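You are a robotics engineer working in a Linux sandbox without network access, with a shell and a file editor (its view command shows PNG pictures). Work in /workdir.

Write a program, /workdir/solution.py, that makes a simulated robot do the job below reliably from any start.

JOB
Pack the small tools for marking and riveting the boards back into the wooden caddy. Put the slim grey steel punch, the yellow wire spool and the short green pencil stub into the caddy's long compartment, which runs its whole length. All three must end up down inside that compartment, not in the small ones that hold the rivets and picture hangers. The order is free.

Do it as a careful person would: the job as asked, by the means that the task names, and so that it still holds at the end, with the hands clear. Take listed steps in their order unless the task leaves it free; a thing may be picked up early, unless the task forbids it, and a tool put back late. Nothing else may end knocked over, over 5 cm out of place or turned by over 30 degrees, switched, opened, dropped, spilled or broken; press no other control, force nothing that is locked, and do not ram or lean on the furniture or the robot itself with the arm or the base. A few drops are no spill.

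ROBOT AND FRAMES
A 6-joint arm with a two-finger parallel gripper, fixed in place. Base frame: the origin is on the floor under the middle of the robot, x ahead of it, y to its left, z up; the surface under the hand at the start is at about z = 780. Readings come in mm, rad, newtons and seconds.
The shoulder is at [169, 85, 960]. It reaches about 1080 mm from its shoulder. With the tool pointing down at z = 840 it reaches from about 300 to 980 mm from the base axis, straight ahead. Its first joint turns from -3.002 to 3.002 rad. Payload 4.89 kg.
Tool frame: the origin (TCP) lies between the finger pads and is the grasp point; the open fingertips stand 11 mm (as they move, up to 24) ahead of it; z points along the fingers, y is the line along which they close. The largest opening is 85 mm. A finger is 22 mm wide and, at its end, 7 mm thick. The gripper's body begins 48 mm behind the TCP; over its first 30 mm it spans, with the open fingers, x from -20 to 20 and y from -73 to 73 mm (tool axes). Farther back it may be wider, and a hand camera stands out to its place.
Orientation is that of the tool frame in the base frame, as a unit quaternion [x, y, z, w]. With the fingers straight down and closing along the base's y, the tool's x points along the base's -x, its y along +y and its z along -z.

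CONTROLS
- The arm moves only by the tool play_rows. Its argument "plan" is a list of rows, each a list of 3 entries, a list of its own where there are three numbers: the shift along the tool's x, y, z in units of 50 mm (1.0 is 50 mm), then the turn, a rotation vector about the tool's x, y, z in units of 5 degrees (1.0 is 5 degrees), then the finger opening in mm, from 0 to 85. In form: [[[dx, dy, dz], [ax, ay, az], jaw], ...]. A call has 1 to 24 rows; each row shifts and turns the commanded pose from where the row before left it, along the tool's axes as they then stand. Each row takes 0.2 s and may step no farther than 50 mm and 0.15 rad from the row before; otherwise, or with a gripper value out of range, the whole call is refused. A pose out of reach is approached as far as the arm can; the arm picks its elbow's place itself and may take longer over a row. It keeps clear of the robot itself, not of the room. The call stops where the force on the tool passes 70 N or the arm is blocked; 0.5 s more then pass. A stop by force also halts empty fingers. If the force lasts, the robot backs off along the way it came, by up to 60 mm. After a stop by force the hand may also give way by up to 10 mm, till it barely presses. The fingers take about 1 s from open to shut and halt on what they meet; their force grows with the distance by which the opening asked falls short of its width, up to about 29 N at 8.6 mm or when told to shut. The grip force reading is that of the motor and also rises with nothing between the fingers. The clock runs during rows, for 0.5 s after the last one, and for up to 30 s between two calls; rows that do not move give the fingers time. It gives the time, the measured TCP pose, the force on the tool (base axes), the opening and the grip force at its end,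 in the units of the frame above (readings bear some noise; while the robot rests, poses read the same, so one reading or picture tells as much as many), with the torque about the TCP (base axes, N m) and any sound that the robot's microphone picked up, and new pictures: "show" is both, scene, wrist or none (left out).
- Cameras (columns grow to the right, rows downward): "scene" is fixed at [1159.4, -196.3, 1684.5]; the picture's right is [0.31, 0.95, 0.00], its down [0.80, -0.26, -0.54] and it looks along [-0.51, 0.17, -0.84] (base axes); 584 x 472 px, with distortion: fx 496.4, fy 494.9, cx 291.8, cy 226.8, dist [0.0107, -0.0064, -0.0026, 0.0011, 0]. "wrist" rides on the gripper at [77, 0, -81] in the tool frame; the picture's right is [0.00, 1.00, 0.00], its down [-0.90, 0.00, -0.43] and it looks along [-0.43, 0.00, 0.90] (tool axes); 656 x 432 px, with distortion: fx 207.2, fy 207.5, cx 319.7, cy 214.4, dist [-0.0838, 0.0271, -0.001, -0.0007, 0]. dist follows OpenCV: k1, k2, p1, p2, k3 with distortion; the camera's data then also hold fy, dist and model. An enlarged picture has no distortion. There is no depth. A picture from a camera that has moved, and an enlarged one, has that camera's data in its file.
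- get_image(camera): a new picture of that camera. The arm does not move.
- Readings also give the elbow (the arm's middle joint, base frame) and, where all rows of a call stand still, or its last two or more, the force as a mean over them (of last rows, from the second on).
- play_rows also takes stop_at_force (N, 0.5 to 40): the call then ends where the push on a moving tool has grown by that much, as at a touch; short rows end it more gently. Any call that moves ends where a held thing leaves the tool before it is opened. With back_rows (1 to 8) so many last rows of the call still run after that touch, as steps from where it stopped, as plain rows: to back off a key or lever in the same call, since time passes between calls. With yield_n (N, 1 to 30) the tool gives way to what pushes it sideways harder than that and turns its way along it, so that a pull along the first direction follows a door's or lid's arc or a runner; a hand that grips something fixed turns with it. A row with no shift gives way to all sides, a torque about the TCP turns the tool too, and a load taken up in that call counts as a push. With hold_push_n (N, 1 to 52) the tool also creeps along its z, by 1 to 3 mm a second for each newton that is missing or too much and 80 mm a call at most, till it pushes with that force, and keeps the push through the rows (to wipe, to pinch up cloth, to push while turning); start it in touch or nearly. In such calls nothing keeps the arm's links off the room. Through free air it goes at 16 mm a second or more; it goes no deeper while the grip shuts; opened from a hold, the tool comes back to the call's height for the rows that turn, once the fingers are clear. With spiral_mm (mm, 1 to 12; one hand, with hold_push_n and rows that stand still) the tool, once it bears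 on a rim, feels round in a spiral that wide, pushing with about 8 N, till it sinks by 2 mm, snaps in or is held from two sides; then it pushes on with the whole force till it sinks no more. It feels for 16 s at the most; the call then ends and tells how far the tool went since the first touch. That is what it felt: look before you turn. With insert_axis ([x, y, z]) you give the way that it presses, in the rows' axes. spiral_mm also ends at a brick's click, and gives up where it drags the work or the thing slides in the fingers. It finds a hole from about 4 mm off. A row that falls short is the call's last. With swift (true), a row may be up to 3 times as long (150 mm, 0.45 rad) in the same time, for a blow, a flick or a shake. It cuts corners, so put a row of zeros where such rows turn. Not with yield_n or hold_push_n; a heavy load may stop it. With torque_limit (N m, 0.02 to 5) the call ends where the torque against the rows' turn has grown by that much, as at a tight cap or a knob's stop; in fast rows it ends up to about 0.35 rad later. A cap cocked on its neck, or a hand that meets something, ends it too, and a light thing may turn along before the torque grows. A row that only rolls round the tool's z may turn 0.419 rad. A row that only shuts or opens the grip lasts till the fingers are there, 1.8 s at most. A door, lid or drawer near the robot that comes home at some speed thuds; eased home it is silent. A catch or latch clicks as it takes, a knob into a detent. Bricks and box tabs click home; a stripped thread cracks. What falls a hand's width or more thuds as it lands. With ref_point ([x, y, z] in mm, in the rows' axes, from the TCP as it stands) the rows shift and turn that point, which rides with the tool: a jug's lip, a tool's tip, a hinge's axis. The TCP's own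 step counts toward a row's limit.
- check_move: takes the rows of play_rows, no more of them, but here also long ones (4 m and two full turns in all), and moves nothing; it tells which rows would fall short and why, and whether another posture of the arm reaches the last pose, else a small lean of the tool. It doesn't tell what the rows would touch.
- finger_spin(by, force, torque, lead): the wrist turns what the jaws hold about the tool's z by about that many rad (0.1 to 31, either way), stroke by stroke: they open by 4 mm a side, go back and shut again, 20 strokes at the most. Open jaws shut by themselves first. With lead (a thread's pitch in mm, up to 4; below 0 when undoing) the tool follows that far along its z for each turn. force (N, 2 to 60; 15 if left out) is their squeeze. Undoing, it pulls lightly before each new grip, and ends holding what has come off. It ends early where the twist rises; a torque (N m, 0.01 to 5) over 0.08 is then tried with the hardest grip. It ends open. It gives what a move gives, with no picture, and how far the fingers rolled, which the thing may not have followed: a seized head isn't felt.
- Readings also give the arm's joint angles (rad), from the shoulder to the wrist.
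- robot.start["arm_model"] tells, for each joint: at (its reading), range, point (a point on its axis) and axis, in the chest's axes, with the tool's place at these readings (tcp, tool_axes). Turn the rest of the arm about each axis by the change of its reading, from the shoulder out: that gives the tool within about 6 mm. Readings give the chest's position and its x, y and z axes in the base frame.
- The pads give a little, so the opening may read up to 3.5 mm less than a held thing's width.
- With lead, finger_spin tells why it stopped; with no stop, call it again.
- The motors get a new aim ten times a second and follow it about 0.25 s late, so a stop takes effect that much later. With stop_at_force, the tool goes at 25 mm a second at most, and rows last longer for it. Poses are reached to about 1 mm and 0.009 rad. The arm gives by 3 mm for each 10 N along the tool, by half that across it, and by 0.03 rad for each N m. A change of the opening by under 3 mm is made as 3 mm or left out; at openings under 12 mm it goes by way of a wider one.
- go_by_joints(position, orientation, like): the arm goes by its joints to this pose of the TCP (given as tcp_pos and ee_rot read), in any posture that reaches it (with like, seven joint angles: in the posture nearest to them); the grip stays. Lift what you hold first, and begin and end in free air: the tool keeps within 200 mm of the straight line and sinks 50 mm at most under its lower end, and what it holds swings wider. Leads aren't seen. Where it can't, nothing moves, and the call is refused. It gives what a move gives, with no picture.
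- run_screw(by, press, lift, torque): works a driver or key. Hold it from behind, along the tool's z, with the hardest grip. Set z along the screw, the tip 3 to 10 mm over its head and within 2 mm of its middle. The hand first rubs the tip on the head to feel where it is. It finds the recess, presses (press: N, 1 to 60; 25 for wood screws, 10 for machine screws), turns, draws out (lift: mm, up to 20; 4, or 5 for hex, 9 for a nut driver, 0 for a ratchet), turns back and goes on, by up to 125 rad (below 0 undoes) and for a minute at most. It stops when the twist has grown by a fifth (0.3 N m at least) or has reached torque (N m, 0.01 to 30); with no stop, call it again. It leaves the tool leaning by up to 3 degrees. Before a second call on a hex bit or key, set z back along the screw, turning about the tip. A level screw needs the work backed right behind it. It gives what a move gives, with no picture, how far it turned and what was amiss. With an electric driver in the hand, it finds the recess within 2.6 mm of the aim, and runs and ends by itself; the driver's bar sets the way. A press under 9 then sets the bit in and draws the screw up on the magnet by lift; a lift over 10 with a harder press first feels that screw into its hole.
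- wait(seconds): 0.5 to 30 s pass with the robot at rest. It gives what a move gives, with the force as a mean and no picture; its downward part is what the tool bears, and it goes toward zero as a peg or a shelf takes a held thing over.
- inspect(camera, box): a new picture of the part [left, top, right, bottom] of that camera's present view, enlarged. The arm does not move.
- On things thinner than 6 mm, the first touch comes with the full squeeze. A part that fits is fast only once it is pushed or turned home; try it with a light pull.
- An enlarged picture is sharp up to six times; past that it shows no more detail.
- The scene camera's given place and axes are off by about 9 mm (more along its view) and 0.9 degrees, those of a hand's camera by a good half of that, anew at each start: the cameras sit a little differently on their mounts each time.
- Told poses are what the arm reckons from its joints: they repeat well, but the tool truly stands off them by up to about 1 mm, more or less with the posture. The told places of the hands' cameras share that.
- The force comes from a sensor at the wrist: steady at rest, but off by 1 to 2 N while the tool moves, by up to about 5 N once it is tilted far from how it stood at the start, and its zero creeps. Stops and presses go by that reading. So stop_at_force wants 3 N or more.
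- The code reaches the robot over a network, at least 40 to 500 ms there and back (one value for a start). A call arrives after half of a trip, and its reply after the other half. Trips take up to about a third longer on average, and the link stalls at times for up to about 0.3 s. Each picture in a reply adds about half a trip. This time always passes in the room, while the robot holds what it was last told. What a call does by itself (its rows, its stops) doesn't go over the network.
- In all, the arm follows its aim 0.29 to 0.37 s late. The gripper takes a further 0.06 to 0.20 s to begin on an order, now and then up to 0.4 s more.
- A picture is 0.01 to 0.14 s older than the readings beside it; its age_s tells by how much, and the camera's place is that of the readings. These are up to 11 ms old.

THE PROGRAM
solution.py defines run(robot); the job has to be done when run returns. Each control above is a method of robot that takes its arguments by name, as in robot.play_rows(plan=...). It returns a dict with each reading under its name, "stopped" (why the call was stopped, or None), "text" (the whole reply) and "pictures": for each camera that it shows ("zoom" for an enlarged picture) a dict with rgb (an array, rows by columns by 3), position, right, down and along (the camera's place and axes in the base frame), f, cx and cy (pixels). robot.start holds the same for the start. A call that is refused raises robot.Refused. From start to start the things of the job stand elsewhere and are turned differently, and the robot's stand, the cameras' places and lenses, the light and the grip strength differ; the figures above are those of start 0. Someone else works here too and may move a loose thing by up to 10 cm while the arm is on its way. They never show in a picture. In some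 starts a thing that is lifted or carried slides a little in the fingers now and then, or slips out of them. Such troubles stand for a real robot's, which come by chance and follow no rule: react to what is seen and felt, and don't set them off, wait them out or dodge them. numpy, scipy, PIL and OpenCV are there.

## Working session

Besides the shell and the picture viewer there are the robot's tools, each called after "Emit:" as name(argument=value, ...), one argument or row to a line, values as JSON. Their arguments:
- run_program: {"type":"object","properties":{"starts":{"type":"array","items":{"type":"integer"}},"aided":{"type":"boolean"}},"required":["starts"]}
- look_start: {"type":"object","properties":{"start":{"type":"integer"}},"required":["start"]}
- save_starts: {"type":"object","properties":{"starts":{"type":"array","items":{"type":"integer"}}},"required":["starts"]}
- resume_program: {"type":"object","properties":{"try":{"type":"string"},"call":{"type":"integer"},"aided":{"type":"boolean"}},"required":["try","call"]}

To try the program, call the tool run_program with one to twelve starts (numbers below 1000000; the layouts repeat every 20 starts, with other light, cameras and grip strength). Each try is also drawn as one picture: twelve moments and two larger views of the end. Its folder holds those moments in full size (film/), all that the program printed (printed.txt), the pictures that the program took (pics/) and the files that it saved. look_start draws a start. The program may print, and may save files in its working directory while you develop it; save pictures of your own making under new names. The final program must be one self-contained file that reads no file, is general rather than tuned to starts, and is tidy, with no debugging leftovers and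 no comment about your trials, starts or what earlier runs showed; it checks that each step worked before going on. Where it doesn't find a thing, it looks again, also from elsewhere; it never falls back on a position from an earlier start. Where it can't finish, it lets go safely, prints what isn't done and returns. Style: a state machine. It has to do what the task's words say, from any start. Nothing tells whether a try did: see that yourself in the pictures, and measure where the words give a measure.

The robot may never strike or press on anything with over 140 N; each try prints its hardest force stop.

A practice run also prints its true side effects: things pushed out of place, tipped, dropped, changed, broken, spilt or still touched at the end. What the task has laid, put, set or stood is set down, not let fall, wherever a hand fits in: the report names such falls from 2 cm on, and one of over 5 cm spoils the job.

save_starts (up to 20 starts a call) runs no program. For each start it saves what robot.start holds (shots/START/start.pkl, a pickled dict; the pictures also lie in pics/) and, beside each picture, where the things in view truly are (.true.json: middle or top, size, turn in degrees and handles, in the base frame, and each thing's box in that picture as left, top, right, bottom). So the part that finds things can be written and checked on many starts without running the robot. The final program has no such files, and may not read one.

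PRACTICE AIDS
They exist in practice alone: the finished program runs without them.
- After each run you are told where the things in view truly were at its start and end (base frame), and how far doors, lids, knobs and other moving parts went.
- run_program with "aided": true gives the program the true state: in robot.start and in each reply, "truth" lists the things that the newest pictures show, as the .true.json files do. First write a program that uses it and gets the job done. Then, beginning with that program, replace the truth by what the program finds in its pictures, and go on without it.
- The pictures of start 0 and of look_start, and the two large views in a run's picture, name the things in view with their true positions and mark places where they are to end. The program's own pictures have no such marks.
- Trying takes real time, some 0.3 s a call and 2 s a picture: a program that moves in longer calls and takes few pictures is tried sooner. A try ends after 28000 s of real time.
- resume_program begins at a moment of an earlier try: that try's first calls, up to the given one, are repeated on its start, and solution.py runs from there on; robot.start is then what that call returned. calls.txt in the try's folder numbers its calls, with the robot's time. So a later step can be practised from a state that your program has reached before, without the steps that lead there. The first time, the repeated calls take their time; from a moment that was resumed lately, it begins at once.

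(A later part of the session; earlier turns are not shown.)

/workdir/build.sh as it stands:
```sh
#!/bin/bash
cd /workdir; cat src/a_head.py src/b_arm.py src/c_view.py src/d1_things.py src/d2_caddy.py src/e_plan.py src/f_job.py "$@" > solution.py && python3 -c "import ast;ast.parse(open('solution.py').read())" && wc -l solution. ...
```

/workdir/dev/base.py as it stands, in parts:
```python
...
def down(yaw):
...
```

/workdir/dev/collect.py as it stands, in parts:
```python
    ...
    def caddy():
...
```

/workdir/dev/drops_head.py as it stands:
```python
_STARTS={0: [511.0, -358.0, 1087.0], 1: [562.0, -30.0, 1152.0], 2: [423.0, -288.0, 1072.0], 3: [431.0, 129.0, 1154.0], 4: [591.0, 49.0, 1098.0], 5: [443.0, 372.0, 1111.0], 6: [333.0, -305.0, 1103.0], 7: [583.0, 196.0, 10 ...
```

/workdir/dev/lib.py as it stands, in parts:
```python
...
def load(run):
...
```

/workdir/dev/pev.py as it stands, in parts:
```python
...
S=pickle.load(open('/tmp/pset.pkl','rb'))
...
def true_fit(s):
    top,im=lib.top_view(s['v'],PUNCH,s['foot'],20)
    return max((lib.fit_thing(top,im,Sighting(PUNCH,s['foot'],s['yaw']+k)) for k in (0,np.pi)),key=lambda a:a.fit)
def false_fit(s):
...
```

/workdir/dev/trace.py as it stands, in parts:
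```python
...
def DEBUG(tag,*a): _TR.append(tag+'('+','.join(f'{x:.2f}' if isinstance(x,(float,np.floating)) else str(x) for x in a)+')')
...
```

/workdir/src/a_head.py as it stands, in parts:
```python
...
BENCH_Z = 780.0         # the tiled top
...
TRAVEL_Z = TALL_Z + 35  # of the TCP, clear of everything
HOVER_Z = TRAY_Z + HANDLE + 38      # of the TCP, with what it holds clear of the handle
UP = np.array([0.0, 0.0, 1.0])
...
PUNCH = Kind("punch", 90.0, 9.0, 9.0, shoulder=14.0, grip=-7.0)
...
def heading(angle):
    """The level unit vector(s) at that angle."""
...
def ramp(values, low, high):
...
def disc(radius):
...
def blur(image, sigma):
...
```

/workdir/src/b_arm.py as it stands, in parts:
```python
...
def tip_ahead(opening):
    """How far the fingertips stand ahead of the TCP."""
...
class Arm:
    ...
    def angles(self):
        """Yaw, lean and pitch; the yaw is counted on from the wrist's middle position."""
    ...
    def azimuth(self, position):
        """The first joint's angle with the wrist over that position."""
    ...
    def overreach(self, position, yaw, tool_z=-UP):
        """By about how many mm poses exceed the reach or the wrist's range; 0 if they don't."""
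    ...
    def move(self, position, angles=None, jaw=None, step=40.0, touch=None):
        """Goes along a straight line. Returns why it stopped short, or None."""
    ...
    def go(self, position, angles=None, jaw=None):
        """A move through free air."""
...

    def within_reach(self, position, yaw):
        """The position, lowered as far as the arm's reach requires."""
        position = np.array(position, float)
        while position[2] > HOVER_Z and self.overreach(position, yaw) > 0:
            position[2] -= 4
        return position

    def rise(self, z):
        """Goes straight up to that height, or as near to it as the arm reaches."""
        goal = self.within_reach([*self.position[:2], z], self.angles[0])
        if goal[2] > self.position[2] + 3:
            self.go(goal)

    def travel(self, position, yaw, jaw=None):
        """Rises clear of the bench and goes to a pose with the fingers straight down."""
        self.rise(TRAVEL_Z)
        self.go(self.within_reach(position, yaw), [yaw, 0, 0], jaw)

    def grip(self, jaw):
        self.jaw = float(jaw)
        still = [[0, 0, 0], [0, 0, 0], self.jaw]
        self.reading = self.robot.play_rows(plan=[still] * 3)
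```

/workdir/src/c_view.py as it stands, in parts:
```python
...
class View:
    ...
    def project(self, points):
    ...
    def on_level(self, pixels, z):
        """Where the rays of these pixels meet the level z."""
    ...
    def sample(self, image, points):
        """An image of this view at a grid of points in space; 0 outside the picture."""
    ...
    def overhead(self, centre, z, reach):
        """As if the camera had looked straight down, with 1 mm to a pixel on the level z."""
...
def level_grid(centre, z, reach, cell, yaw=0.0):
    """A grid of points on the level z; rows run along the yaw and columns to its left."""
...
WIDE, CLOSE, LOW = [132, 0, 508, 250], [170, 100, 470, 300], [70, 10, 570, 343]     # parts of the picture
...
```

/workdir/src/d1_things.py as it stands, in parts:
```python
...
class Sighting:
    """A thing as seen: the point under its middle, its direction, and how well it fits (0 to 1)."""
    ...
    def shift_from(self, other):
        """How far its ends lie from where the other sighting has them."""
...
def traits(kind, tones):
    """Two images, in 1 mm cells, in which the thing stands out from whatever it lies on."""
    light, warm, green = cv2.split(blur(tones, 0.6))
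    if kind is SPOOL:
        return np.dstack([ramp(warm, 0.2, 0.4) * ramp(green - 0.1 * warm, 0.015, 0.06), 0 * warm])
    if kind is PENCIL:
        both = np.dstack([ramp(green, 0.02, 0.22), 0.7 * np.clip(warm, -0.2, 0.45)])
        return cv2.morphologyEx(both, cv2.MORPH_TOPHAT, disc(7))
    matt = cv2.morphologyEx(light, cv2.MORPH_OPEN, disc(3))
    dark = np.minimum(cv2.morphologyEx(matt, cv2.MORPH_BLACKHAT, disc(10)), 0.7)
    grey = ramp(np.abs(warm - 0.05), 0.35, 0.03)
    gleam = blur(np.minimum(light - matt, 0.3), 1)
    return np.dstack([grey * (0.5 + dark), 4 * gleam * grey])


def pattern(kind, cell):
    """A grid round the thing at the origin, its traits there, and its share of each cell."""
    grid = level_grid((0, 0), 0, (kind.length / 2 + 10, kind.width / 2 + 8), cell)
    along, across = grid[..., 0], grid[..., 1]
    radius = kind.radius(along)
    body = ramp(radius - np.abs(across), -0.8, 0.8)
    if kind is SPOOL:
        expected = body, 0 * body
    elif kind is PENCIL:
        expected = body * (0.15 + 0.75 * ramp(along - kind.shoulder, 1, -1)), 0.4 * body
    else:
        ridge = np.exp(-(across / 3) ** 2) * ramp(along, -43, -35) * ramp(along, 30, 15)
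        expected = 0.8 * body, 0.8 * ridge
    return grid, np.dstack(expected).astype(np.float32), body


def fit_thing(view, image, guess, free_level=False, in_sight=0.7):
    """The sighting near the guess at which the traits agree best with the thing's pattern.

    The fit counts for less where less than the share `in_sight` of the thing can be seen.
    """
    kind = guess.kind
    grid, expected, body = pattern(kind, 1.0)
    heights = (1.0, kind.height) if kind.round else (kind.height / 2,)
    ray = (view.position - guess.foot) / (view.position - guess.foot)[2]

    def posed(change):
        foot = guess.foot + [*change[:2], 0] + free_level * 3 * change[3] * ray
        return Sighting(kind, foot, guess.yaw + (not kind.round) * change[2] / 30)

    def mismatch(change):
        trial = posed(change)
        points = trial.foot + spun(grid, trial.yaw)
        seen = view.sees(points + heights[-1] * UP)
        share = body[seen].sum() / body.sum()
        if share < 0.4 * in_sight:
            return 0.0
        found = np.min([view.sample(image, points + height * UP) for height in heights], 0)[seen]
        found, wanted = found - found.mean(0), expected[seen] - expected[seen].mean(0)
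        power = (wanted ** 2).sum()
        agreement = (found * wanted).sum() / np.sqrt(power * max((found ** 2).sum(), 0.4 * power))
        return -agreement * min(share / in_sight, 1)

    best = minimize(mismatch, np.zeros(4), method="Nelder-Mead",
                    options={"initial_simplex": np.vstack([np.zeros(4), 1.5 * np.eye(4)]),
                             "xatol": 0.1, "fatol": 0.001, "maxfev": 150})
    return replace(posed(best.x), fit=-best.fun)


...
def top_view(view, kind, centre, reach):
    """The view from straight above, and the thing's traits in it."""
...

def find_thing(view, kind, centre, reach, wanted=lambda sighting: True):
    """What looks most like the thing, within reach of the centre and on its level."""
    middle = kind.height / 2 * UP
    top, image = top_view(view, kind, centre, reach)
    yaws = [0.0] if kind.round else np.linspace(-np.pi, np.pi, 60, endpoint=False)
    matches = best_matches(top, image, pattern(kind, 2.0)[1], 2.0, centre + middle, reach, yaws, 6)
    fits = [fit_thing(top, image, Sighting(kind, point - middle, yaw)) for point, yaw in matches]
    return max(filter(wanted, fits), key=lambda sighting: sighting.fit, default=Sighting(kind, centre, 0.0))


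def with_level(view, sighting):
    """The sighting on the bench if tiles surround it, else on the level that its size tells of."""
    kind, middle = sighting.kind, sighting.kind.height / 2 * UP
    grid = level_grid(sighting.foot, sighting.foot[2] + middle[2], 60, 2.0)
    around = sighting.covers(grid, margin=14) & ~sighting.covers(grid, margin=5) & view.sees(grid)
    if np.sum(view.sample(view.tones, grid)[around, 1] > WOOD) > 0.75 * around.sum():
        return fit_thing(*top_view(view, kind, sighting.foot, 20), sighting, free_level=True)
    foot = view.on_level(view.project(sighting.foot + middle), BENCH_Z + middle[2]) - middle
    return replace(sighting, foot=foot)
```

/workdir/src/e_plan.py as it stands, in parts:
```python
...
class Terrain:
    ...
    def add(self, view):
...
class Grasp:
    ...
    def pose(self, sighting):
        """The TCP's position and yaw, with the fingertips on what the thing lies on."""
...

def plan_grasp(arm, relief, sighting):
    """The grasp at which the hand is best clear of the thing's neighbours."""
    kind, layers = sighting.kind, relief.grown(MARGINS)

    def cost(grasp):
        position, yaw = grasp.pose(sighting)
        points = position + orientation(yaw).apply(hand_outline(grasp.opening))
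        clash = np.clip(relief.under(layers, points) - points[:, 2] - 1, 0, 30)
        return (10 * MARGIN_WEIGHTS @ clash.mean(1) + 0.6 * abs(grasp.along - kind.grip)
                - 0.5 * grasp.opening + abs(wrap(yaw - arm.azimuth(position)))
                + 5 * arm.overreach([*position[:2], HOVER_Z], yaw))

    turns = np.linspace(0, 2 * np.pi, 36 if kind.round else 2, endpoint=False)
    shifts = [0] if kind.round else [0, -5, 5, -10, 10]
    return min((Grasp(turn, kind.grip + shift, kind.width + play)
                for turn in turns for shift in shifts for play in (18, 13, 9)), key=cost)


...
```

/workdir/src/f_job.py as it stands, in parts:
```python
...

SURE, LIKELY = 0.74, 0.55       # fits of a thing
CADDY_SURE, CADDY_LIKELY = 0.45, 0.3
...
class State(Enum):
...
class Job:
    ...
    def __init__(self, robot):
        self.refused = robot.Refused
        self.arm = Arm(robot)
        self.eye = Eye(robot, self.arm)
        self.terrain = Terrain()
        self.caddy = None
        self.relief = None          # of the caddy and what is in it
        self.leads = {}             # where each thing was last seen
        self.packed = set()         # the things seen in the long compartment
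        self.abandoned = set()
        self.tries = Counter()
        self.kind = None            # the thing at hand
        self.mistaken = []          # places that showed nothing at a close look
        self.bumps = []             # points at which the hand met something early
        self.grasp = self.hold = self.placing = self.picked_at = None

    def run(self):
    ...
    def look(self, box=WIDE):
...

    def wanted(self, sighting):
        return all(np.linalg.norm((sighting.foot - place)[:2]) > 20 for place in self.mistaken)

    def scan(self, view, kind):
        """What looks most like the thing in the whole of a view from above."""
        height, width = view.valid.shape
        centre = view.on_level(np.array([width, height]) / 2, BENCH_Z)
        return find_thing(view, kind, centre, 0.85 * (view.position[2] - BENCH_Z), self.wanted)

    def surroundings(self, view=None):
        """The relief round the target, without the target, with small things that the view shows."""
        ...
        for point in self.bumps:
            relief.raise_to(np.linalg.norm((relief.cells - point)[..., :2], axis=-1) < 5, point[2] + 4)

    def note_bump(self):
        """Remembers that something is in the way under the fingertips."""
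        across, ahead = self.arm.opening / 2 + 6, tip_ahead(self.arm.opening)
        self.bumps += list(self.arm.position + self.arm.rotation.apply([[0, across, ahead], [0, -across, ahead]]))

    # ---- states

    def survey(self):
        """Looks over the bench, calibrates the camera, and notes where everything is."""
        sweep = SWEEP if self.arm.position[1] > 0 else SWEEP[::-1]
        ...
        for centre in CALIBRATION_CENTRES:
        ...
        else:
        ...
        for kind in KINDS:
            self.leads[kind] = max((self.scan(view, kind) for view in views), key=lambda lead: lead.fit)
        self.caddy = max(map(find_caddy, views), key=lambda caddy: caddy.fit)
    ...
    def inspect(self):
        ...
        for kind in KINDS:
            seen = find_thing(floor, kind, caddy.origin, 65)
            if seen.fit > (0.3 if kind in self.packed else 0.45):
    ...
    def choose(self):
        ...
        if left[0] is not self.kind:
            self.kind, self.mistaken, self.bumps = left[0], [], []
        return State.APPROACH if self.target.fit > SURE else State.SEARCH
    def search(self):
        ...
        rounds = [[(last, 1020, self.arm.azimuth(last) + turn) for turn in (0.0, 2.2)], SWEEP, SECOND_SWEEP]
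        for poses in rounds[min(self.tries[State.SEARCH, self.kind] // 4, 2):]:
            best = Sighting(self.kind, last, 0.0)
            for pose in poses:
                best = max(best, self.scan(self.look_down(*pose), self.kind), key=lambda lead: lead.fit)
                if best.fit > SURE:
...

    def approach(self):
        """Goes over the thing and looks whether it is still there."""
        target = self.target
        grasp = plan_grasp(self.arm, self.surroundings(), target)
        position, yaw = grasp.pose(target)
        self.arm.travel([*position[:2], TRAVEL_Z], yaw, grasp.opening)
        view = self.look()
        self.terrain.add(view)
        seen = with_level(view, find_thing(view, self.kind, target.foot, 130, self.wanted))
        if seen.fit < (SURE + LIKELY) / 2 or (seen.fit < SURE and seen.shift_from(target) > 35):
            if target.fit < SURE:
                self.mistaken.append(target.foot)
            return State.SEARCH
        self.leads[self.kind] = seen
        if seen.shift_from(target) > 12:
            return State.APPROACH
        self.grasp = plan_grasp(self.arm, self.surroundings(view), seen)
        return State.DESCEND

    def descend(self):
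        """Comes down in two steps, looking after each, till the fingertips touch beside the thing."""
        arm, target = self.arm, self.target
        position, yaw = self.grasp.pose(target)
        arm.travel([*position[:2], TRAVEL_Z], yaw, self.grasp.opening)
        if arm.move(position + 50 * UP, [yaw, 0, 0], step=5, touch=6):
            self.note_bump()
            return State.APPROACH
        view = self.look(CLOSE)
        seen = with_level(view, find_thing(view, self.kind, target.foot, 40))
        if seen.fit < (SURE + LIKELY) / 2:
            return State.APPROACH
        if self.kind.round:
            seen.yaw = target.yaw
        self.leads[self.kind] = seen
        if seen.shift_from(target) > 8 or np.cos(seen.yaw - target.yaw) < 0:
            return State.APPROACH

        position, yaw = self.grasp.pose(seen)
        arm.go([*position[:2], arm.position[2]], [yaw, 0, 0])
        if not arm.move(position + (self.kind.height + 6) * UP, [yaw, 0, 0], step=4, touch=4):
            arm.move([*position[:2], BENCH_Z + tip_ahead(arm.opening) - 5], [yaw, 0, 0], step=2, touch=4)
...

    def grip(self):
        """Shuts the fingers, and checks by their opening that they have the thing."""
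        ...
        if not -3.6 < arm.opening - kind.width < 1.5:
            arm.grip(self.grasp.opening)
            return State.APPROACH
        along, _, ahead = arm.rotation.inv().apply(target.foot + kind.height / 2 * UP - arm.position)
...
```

```bash
cd /workdir && cp -r src /tmp/src_v1 && python3 - <<'E'
def sub(p,a,b):
    s=open(p).read(); assert s.count(a)==1,(p,a,s.count(a)); open(p,'w').write(s.replace(a,b))
def between(p,a,b,new):
    s=open(p).read(); i=s.index(a); j=s.index(b,i) if b else len(s); open(p,'w').write(s[:i]+new+s[j:])
p='src/d1_things.py'
sub(p,'''    return np.dstack([grey * (0.5 + dark), 4 * gleam * grey])
''','''    mottled = blur(ramp(np.sqrt(np.abs(cv2.cornerMinEigenVal(blur(light, 0.7), 7))), 0.015, 0.05), 2.5)
    return np.dstack([0.5 + dark, 4 * gleam]) * (grey * (0.2 + mottled))[..., None]
''')
sub(p,'expected = 0.8 * body, 0.8 * ridge','expected = 0.6 * body, 0.6 * ridge')
sub(p,'def fit_thing(view, image, guess, free_level=False, in_sight=0.7):','def fit_thing(view, image, guess, in_sight):')
between(p,'    ray = (view.position','    def mismatch','''    pooled = 0 if kind is PUNCH else None   # each of the punch's traits has to agree by itself

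    def posed(change):
        return Sighting(kind, guess.foot + [*change[:2], 0], guess.yaw + (not kind.round) * change[2] / 30)

''')
between(p,'        power = (wanted','    return replace(posed(best.x)','''        power = (wanted ** 2).sum(pooled)
        norm = np.sqrt(power * np.maximum((found ** 2).sum(pooled), 0.4 * power))
        return -np.mean((found * wanted).sum(pooled) / norm) * min(share / in_sight, 1)

    best = minimize(mismatch, np.zeros(3), method="Nelder-Mead",
                    options={"initial_simplex": np.vstack([np.zeros(3), 1.5 * np.eye(3)]),
                             "xatol": 0.1, "fatol": 0.001, "maxfev": 150})
''')
sub(p,'def find_thing(view, kind, centre, reach, wanted=lambda sighting: True):','def find_thing(view, kind, centre, reach, wanted=lambda sighting: True, in_sight=0.95):')
sub(p,'Sighting(kind, point - middle, yaw)) for','Sighting(kind, point - middle, yaw), in_sight) for')
between(p,'def with_level',None,'''def triangulate(view, sighting, other_view, other):
    """The sighting moved to the level at which two views, taken from one height, agree on it."""
    middle = sighting.foot + sighting.kind.height / 2 * UP
    base = other_view.position - view.position
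    parallax = (sighting.foot - other.foot) @ base / (base @ base)
    level = sighting.foot[2] + (view.position - middle)[2] * parallax / (1 + parallax)
    level = level if level > BENCH_Z + 5 else BENCH_Z
    middle = view.on_level(view.project(middle), level + sighting.kind.height / 2)
    return replace(sighting, foot=np.array([*middle[:2], level]))


''')
p='src/b_arm.py'
between(p,'    def within_reach','    def rise','''    def within_reach(self, position, yaw, lowest=HOVER_Z):
        """The position, lowered as far as the arm's reach requires."""
        position = np.array(position, float)
        while position[2] > lowest and self.overreach(position, yaw) > 0:
            position[2] = max(position[2] - 4, lowest)
        return position

    def aloft(self, position, yaw):
        """The nearest position that is within reach and clear of everything."""
        position = self.within_reach(position, yaw, TRAVEL_Z)
        shifts = np.arange(-300, 300, 4.0)
        choices = position + shifts[:, None] * heading(self.azimuth(position))
        return choices[np.argmin(self.overreach(choices, yaw) + 0.5 * np.abs(shifts))]

''')
between(p,'    def travel','    def grip','''    def travel(self, position, yaw, jaw=None):
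        """Rises clear of everything and goes to a pose up there, with the fingers straight down."""
        self.rise(TRAVEL_Z)
        if self.position[2] < TRAVEL_Z - 6:
            self.go(self.aloft([*self.position[:2], TRAVEL_Z], self.angles[0]))
        self.go(self.aloft(position, yaw), [yaw, 0, 0], jaw)

''')
p='src/e_plan.py'
sub(p,'''def plan_grasp(arm, relief, sighting):
    """The grasp at which the hand is best clear of the thing's neighbours."""''','''def plan_grasp(arm, relief, sighting, failed_yaws):
    """The grasp at which the hand is best clear of the thing's neighbours, and unlike failed ones."""''')
sub(p,'''                + 5 * arm.overreach([*position[:2], HOVER_Z], yaw))

    turns''','''                + 5 * arm.overreach([*position[:2], HOVER_Z], yaw)
                + 4 * sum(max(np.cos(yaw - failed), 0) for failed in failed_yaws))

    turns''')
p='src/f_job.py'
sub(p,'''        self.bumps = []             # points at which the hand met something early
''','''        self.bumps = []             # points at which the hand met something early
        self.failed_yaws = []       # of the hand, where it could not see or take the thing
''')
between(p,'    def wanted','    def scan','''    def wanted(self, sighting):
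        """Whether a sighting is within reach, and not at a place that showed nothing before."""
        return (self.arm.overreach([*sighting.foot[:2], HOVER_Z], self.arm.azimuth(sighting.foot)) == 0
                and all(np.linalg.norm((sighting.foot - place)[:2]) > 20 for place in self.mistaken))

''')
sub(p,'''    # ---- states
''','''    def from_elsewhere(self, state):
        """Goes on with that state, so that the hand comes at the thing another way."""
        self.failed_yaws.append(self.arm.angles[0])
        return state

    # ---- states
''')
sub(p,'seen = find_thing(floor, kind, caddy.origin, 65)','seen = find_thing(floor, kind, caddy.origin, 65, in_sight=0.7)')
sub(p,'self.kind, self.mistaken, self.bumps = left[0], [], []','self.kind, self.mistaken, self.bumps, self.failed_yaws = left[0], [], [], []')
sub(p,'''        for poses in rounds[min(self.tries[State.SEARCH, self.kind] // 4, 2):]:
            best = Sighting(self.kind, last, 0.0)
''','''        best = Sighting(self.kind, last, 0.0)
        for poses in rounds[min(self.tries[State.SEARCH, self.kind] // 4, 2):]:
''')
between(p,'    def approach','    def grip','''    def approach(self):
        """Goes over the thing and looks whether it is still there, then how high it lies."""
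        arm, target = self.arm, self.target
        grasp = plan_grasp(arm, self.surroundings(), target, self.failed_yaws)
        position, yaw = grasp.pose(target)
        arm.travel([*position[:2], TRAVEL_Z], yaw, grasp.opening)
        view = self.look()
        self.terrain.add(view)
        seen = find_thing(view, self.kind, target.foot, 130, self.wanted)
        if seen.fit < FAIR or (seen.fit < SURE and seen.shift_from(target) > 35):
            if target.fit < SURE:
                self.mistaken.append(target.foot)
            return self.from_elsewhere(State.SEARCH)
        self.leads[self.kind] = seen
        if seen.shift_from(target) > 20:
            return State.APPROACH

        aside = 90 * heading(yaw + np.pi / 2)
        arm.travel(arm.position - np.sign(aside @ heading(arm.azimuth(position))) * aside, yaw)
        side_view = self.look()
        self.terrain.add(side_view)
        again = find_thing(side_view, self.kind, seen.foot, 25)
        if again.fit > LIKELY and again.shift_from(seen) < 25:
            self.leads[self.kind] = triangulate(view, seen, side_view, again)
        self.grasp = plan_grasp(arm, self.surroundings(view), self.target, self.failed_yaws)
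        return State.DESCEND

    def descend(self):
        """Comes down in two steps, looking after each, till the fingertips touch beside the thing."""
        arm, target = self.arm, self.target
        position, yaw = self.grasp.pose(target)
        arm.travel([*position[:2], TRAVEL_Z], yaw, self.grasp.opening)
        if arm.move(position + 50 * UP, [yaw, 0, 0], step=5, touch=6):
            self.note_bump()
            return self.from_elsewhere(State.APPROACH)
        seen = find_thing(self.look(CLOSE), self.kind, target.foot, 40, in_sight=0.7)
        if seen.fit < LIKELY:
            return self.from_elsewhere(State.APPROACH)
        if self.kind.round:
            seen.yaw = target.yaw
        self.leads[self.kind] = seen
        if seen.shift_from(target) > 8 or np.cos(seen.yaw - target.yaw) < 0:
            return State.APPROACH

        position, yaw = self.grasp.pose(seen)
        arm.go([*position[:2], arm.position[2]], [yaw, 0, 0])
        if not arm.move(position + (self.kind.height + 6) * UP, [yaw, 0, 0], step=4, touch=4):
            arm.move([*position[:2], BENCH_Z + tip_ahead(arm.opening) - 5], [yaw, 0, 0], step=2, touch=4)
        early = arm.position[2] - position[2]
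        if early > (3 if len(self.bumps) < 4 else self.kind.height / 2 + 4):
            self.note_bump()
            return self.from_elsewhere(State.APPROACH)
        between = fit_thing(*top_view(self.look(LOW), self.kind, seen.foot, 20), seen, in_sight=0.3)
        DEBUG("low", between.fit, between.shift_from(seen), early)
        if between.fit < 0.3 or between.shift_from(seen) > 8:
            return self.from_elsewhere(State.APPROACH)
        return State.GRIP

''')
sub(p,'''            arm.grip(self.grasp.opening)
            return State.APPROACH''','''            arm.grip(self.grasp.opening)
            return self.from_elsewhere(State.APPROACH)''')
sub(p,'SURE, LIKELY = 0.74, 0.55       # fits of a thing','SURE, FAIR, LIKELY = 0.74, 0.65, 0.55   # fits of a thing')
sub('dev/pev.py','Sighting(PUNCH,s[\'foot\'],s[\'yaw\']+k))','Sighting(PUNCH,s[\'foot\'],s[\'yaw\']+k),0.95)')
E
OMP_NUM_THREADS=1 OPENBLAS_NUM_THREADS=1 python3 dev/pev.py
```

```text
true 110 [0.7  0.73 0.79 0.83 0.85 0.9 ] false [0.72 0.71 0.68 0.64 0.58 0.46]
169.31424760818481
```

View /tmp/m.png

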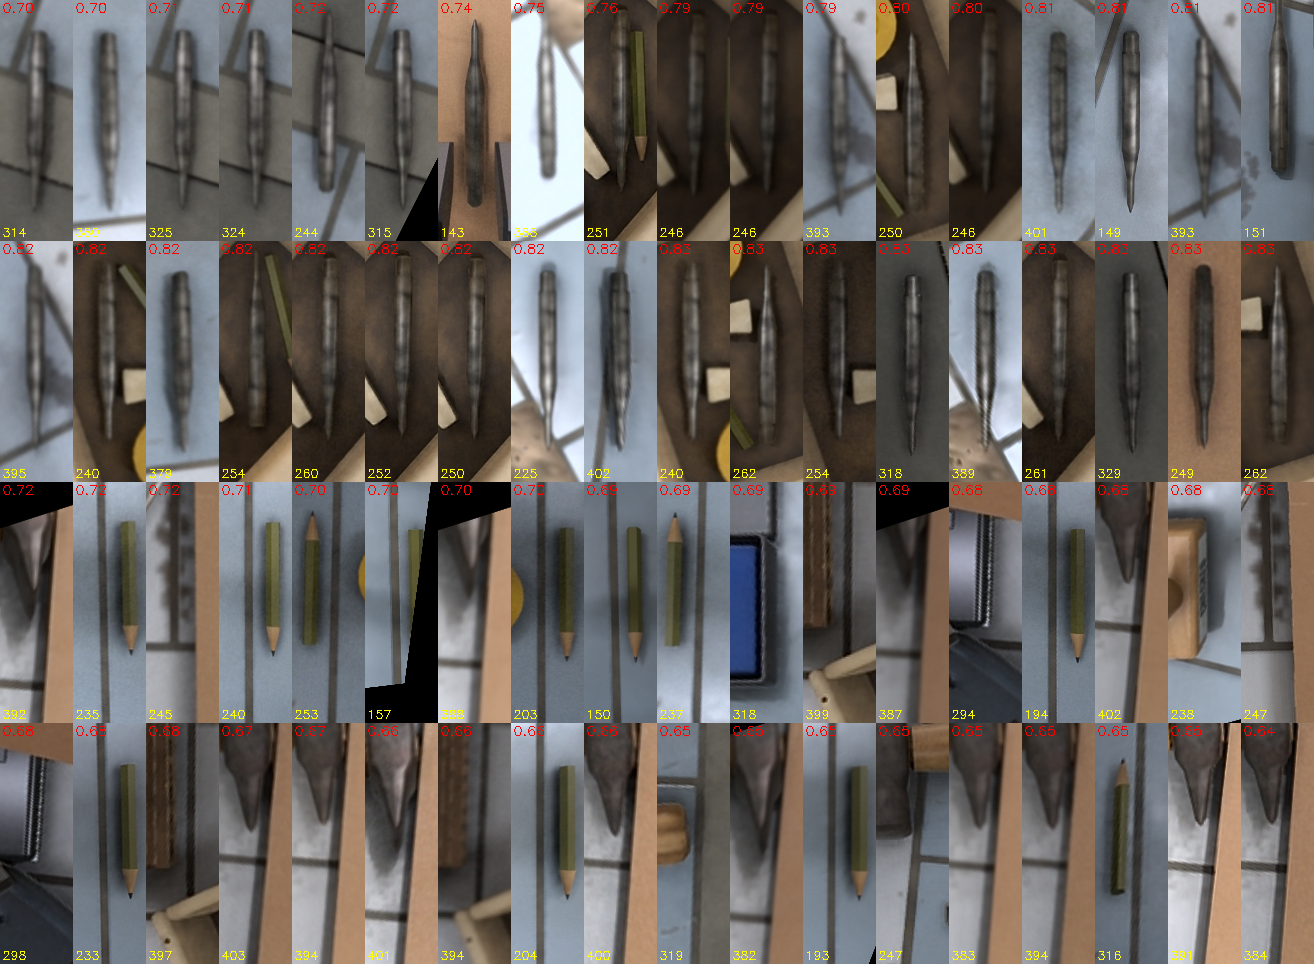

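```bash
cd /workdir && cat > dev/pev6.py <<'E'
import sys; sys.path.insert(0,'/workdir/dev')
from pev import *
tr,fa=pickle.load(open('/tmp/pev0.pkl','rb')); fa=fa[:70]+pickle.load(open('/tmp/pev1.pkl','rb'))[1][:30]; tr=tr[:60]
def make(lo,hi,fl,gain,third=0,span=0.35):
    def traits(kind,tones):
        light, warm, green = cv2.split(blur(tones, 0.6))
        matt = cv2.morphologyEx(light, cv2.MORPH_OPEN, disc(3))
        dark = np.minimum(cv2.morphologyEx(matt, cv2.MORPH_BLACKHAT, disc(10)), 0.7)
        grey = ramp(np.abs(warm - 0.05), span, 0.03)
        gleam = blur(np.minimum(light - matt, 0.3), 1)
        m=blur(ramp(np.sqrt(np.abs(cv2.cornerMinEigenVal(blur(light,0.7),7))),lo,hi),2.5)
        return gain*np.dstack([0.5+dark,4*gleam])*(grey*(fl+m))[...,None]
    return traits
np.set_printoptions(precision=2,suppress=True,linewidth=200)
tops={}
def ev(a):
    fn=make(*a)
    def f(i,foot,yaw):
        k=(i,tuple(foot))
        if k not in tops: tops[k]=S[i]['v'].overhead(foot,foot[2]+4.5,90)
        t=tops[k]; s=fit_thing(t,fn(PUNCH,t.tones).astype(np.float32),Sighting(PUNCH,foot,yaw),0.95)
        g=level_grid(s.foot-10*heading(s.yaw),s.foot[2]+4.5,(28,2),1,s.yaw); pr=t.sample(blur(t.tones[...,0],0.6),g).mean(1,keepdims=True)
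        return s.fit,np.median(np.abs(pr-cv2.blur(pr,(1,15))))
    T=np.array([f(*x[1:]) for x in tr]); F=np.array([f(*x[1:]) for x in fa])
    o=f"{a} T {np.sort(T[:,0])[:10]} F {np.sort(F[:,0])[::-1][:10]}"
    g=lambda A:A[:,0]*ramp(A[:,1],-0.03,0.04)
    return o+f"\n    with mott T {np.sort(g(T))[:10]} F {np.sort(g(F))[::-1][:10]}  mottT {np.percentile(T[:,1],[0,10,50])*10}"
from multiprocessing import Pool
with Pool(2) as p:
    for r in p.map(ev,[(0.015,0.05,0.2,1),(0.015,0.05,0.05,1),(0.015,0.05,0.1,0.8),(0.02,0.055,0.1,0.8),(0.015,0.05,0.2,0.7),(0.015,0.05,0.1,0.8,0,0.28)]): print(r)
E
OMP_NUM_THREADS=1 OPENBLAS_NUM_THREADS=1 python3 dev/pev6.py
```

```text
(0.015, 0.05, 0.2, 1) T [0.68 0.7  0.71 0.71 0.72 0.72 0.74 0.75 0.76 0.79] F [0.72 0.72 0.72 0.72 0.71 0.71 0.71 0.71 0.7  0.7 ]
    with mott T [0.68 0.7  0.71 0.71 0.72 0.72 0.74 0.75 0.76 0.76] F [0.72 0.72 0.72 0.71 0.69 0.68 0.68 0.68 0.68 0.67]  mottT [0.36 0.57 0.68]
(0.015, 0.05, 0.05, 1) T [0.65 0.71 0.71 0.72 0.72 0.73 0.73 0.73 0.74 0.74] F [0.73 0.72 0.72 0.72 0.71 0.7  0.7  0.7  0.7  0.69]
    with mott T [0.65 0.71 0.71 0.72 0.72 0.73 0.73 0.73 0.74 0.74] F [0.73 0.72 0.72 0.72 0.7  0.68 0.68 0.68 0.68 0.67]  mottT [0.38 0.58 0.67]
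(0.015, 0.05, 0.1, 0.8) T [0.62 0.68 0.69 0.7  0.7  0.71 0.71 0.71 0.71 0.71] F [0.73 0.72 0.72 0.72 0.71 0.7  0.7  0.7  0.69 0.68]
    with mott T [0.62 0.68 0.69 0.7  0.7  0.71 0.71 0.71 0.71 0.71] F [0.73 0.72 0.72 0.72 0.7  0.68 0.68 0.68 0.68 0.67]  mottT [0.37 0.57 0.69]
(0.02, 0.055, 0.1, 0.8) T [0.6  0.67 0.68 0.68 0.68 0.69 0.69 0.7  0.71 0.71] F [0.74 0.73 0.73 0.72 0.71 0.7  0.69 0.69 0.69 0.68]
    with mott T [0.6  0.67 0.68 0.68 0.68 0.69 0.69 0.7  0.71 0.71] F [0.74 0.73 0.73 0.72 0.71 0.69 0.69 0.68 0.68 0.68]  mottT [0.37 0.56 0.69]
(0.015, 0.05, 0.2, 0.7) T [0.61 0.67 0.69 0.69 0.69 0.69 0.7  0.7  0.7  0.71] F [0.72 0.72 0.72 0.71 0.71 0.7  0.7  0.7  0.68 0.68]
    with mott T [0.61 0.67 0.69 0.69 0.69 0.69 0.7  0.7  0.7  0.71] F [0.72 0.72 0.72 0.71 0.68 0.68 0.68 0.68 0.68 0.67]  mottT [0.37 0.59 0.68]
(0.015, 0.05, 0.1, 0.8, 0, 0.28) T [0.62 0.64 0.66 0.66 0.66 0.67 0.68 0.7  0.7  0.7 ] F [0.72 0.72 0.72 0.71 0.71 0.7  0.7  0.68 0.68 0.68]
    with mott T [0.62 0.64 0.66 0.66 0.66 0.67 0.68 0.7  0.7  0.7 ] F [0.72 0.72 0.72 0.71 0.69 0.68 0.68 0.68 0.67 0.67]  mottT [0.39 0.53 0.68]
```

```bash
cd /workdir && cat > dev/ed.py <<'E'
def sub(p,a,b,n=1):
    s=open(p).read(); assert s.count(a)==n,(p,a,s.count(a)); open(p,'w').write(s.replace(a,b))
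def between(p,a,b,new):
    s=open(p).read(); i=s.index(a); j=s.index(b,i) if b else len(s); open(p,'w').write(s[:i]+new+s[j:])
E
python3 - <<'E'
import sys; sys.path.insert(0,'dev'); from ed import *
p='src/d1_things.py'
sub(p,'wanted=lambda sighting: True, in_sight=0.95','merit=lambda sighting: sighting.fit, in_sight=0.95')
sub(p,'max(filter(wanted, fits), key=lambda sighting: sighting.fit, default','max(fits, key=merit, default')
p='src/f_job.py'
sub(p,'''        self.mistaken = []          # places that showed nothing at a close look
''','''        self.failures = []          # where it could not be seen or taken, and the hand's yaw there
''')
sub(p,'''        self.failed_yaws = []       # of the hand, where it could not see or take the thing
''','')
between(p,'    def wanted','    def scan','''    def failed_yaws(self, sighting):
        """The hand's yaws in the attempts that failed at that place."""
        return [yaw for place, yaw in self.failures if np.linalg.norm((sighting.foot - place)[:2]) < 20]

    def merit(self, sighting):
        """How much a sighting is worth trying."""
        beyond = self.arm.overreach([*sighting.foot[:2], HOVER_Z], self.arm.azimuth(sighting.foot)) > 0
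        return sighting.fit - beyond - 0.06 * len(self.failed_yaws(sighting))

''')
sub(p,'self.wanted','self.merit',2)
between(p,'    def from_elsewhere','    # ---- states','''    def retry(self, in_sight=True):
        """After a failed attempt: comes at the thing another way, or looks for it anew."""
        self.failures.append((self.target.foot, self.arm.angles[0]))
        return State.APPROACH if in_sight and self.target.fit > SURE else State.SEARCH

''')
sub(p,'self.kind, self.mistaken, self.bumps, self.failed_yaws = left[0], [], [], []','self.kind, self.failures, self.bumps = left[0], [], []')
sub(p,'''            if target.fit < SURE:
                self.mistaken.append(target.foot)
            return self.from_elsewhere(State.SEARCH)''','''            return self.retry(in_sight=False)''')
sub(p,'self.from_elsewhere(State.APPROACH)','self.retry()',5)
sub(p,'self.surroundings(), target, self.failed_yaws)','self.surroundings(), target, self.failed_yaws(target))')
sub(p,'self.target, self.failed_yaws)','self.target, self.failed_yaws(seen))')
sub(p,'for view in views), key=lambda lead: lead.fit)','for view in views), key=self.merit)')
sub(p,'self.kind), key=lambda lead: lead.fit)','self.kind), key=self.merit)')
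E
./build.sh dev/trace.py dev/drops_head.py dev/drops.py; sed -i 's/^3:dict.*/3:dict(punch=(790,60,883,0.4),spool=(745,-230,883,1.0),pencil=(735,120,883,-1.0)),/; s/^4:dict.*/4:dict(punch=(420,350,808,1.3),spool=(790,-60,883,0.5),pencil=(440,-200,808,0.4)),/' dev/drops.py; ./build.sh dev/trace.py dev/drops_head.py dev/drops.py
```

```text
1255 solution.py
1255 solution.py
```

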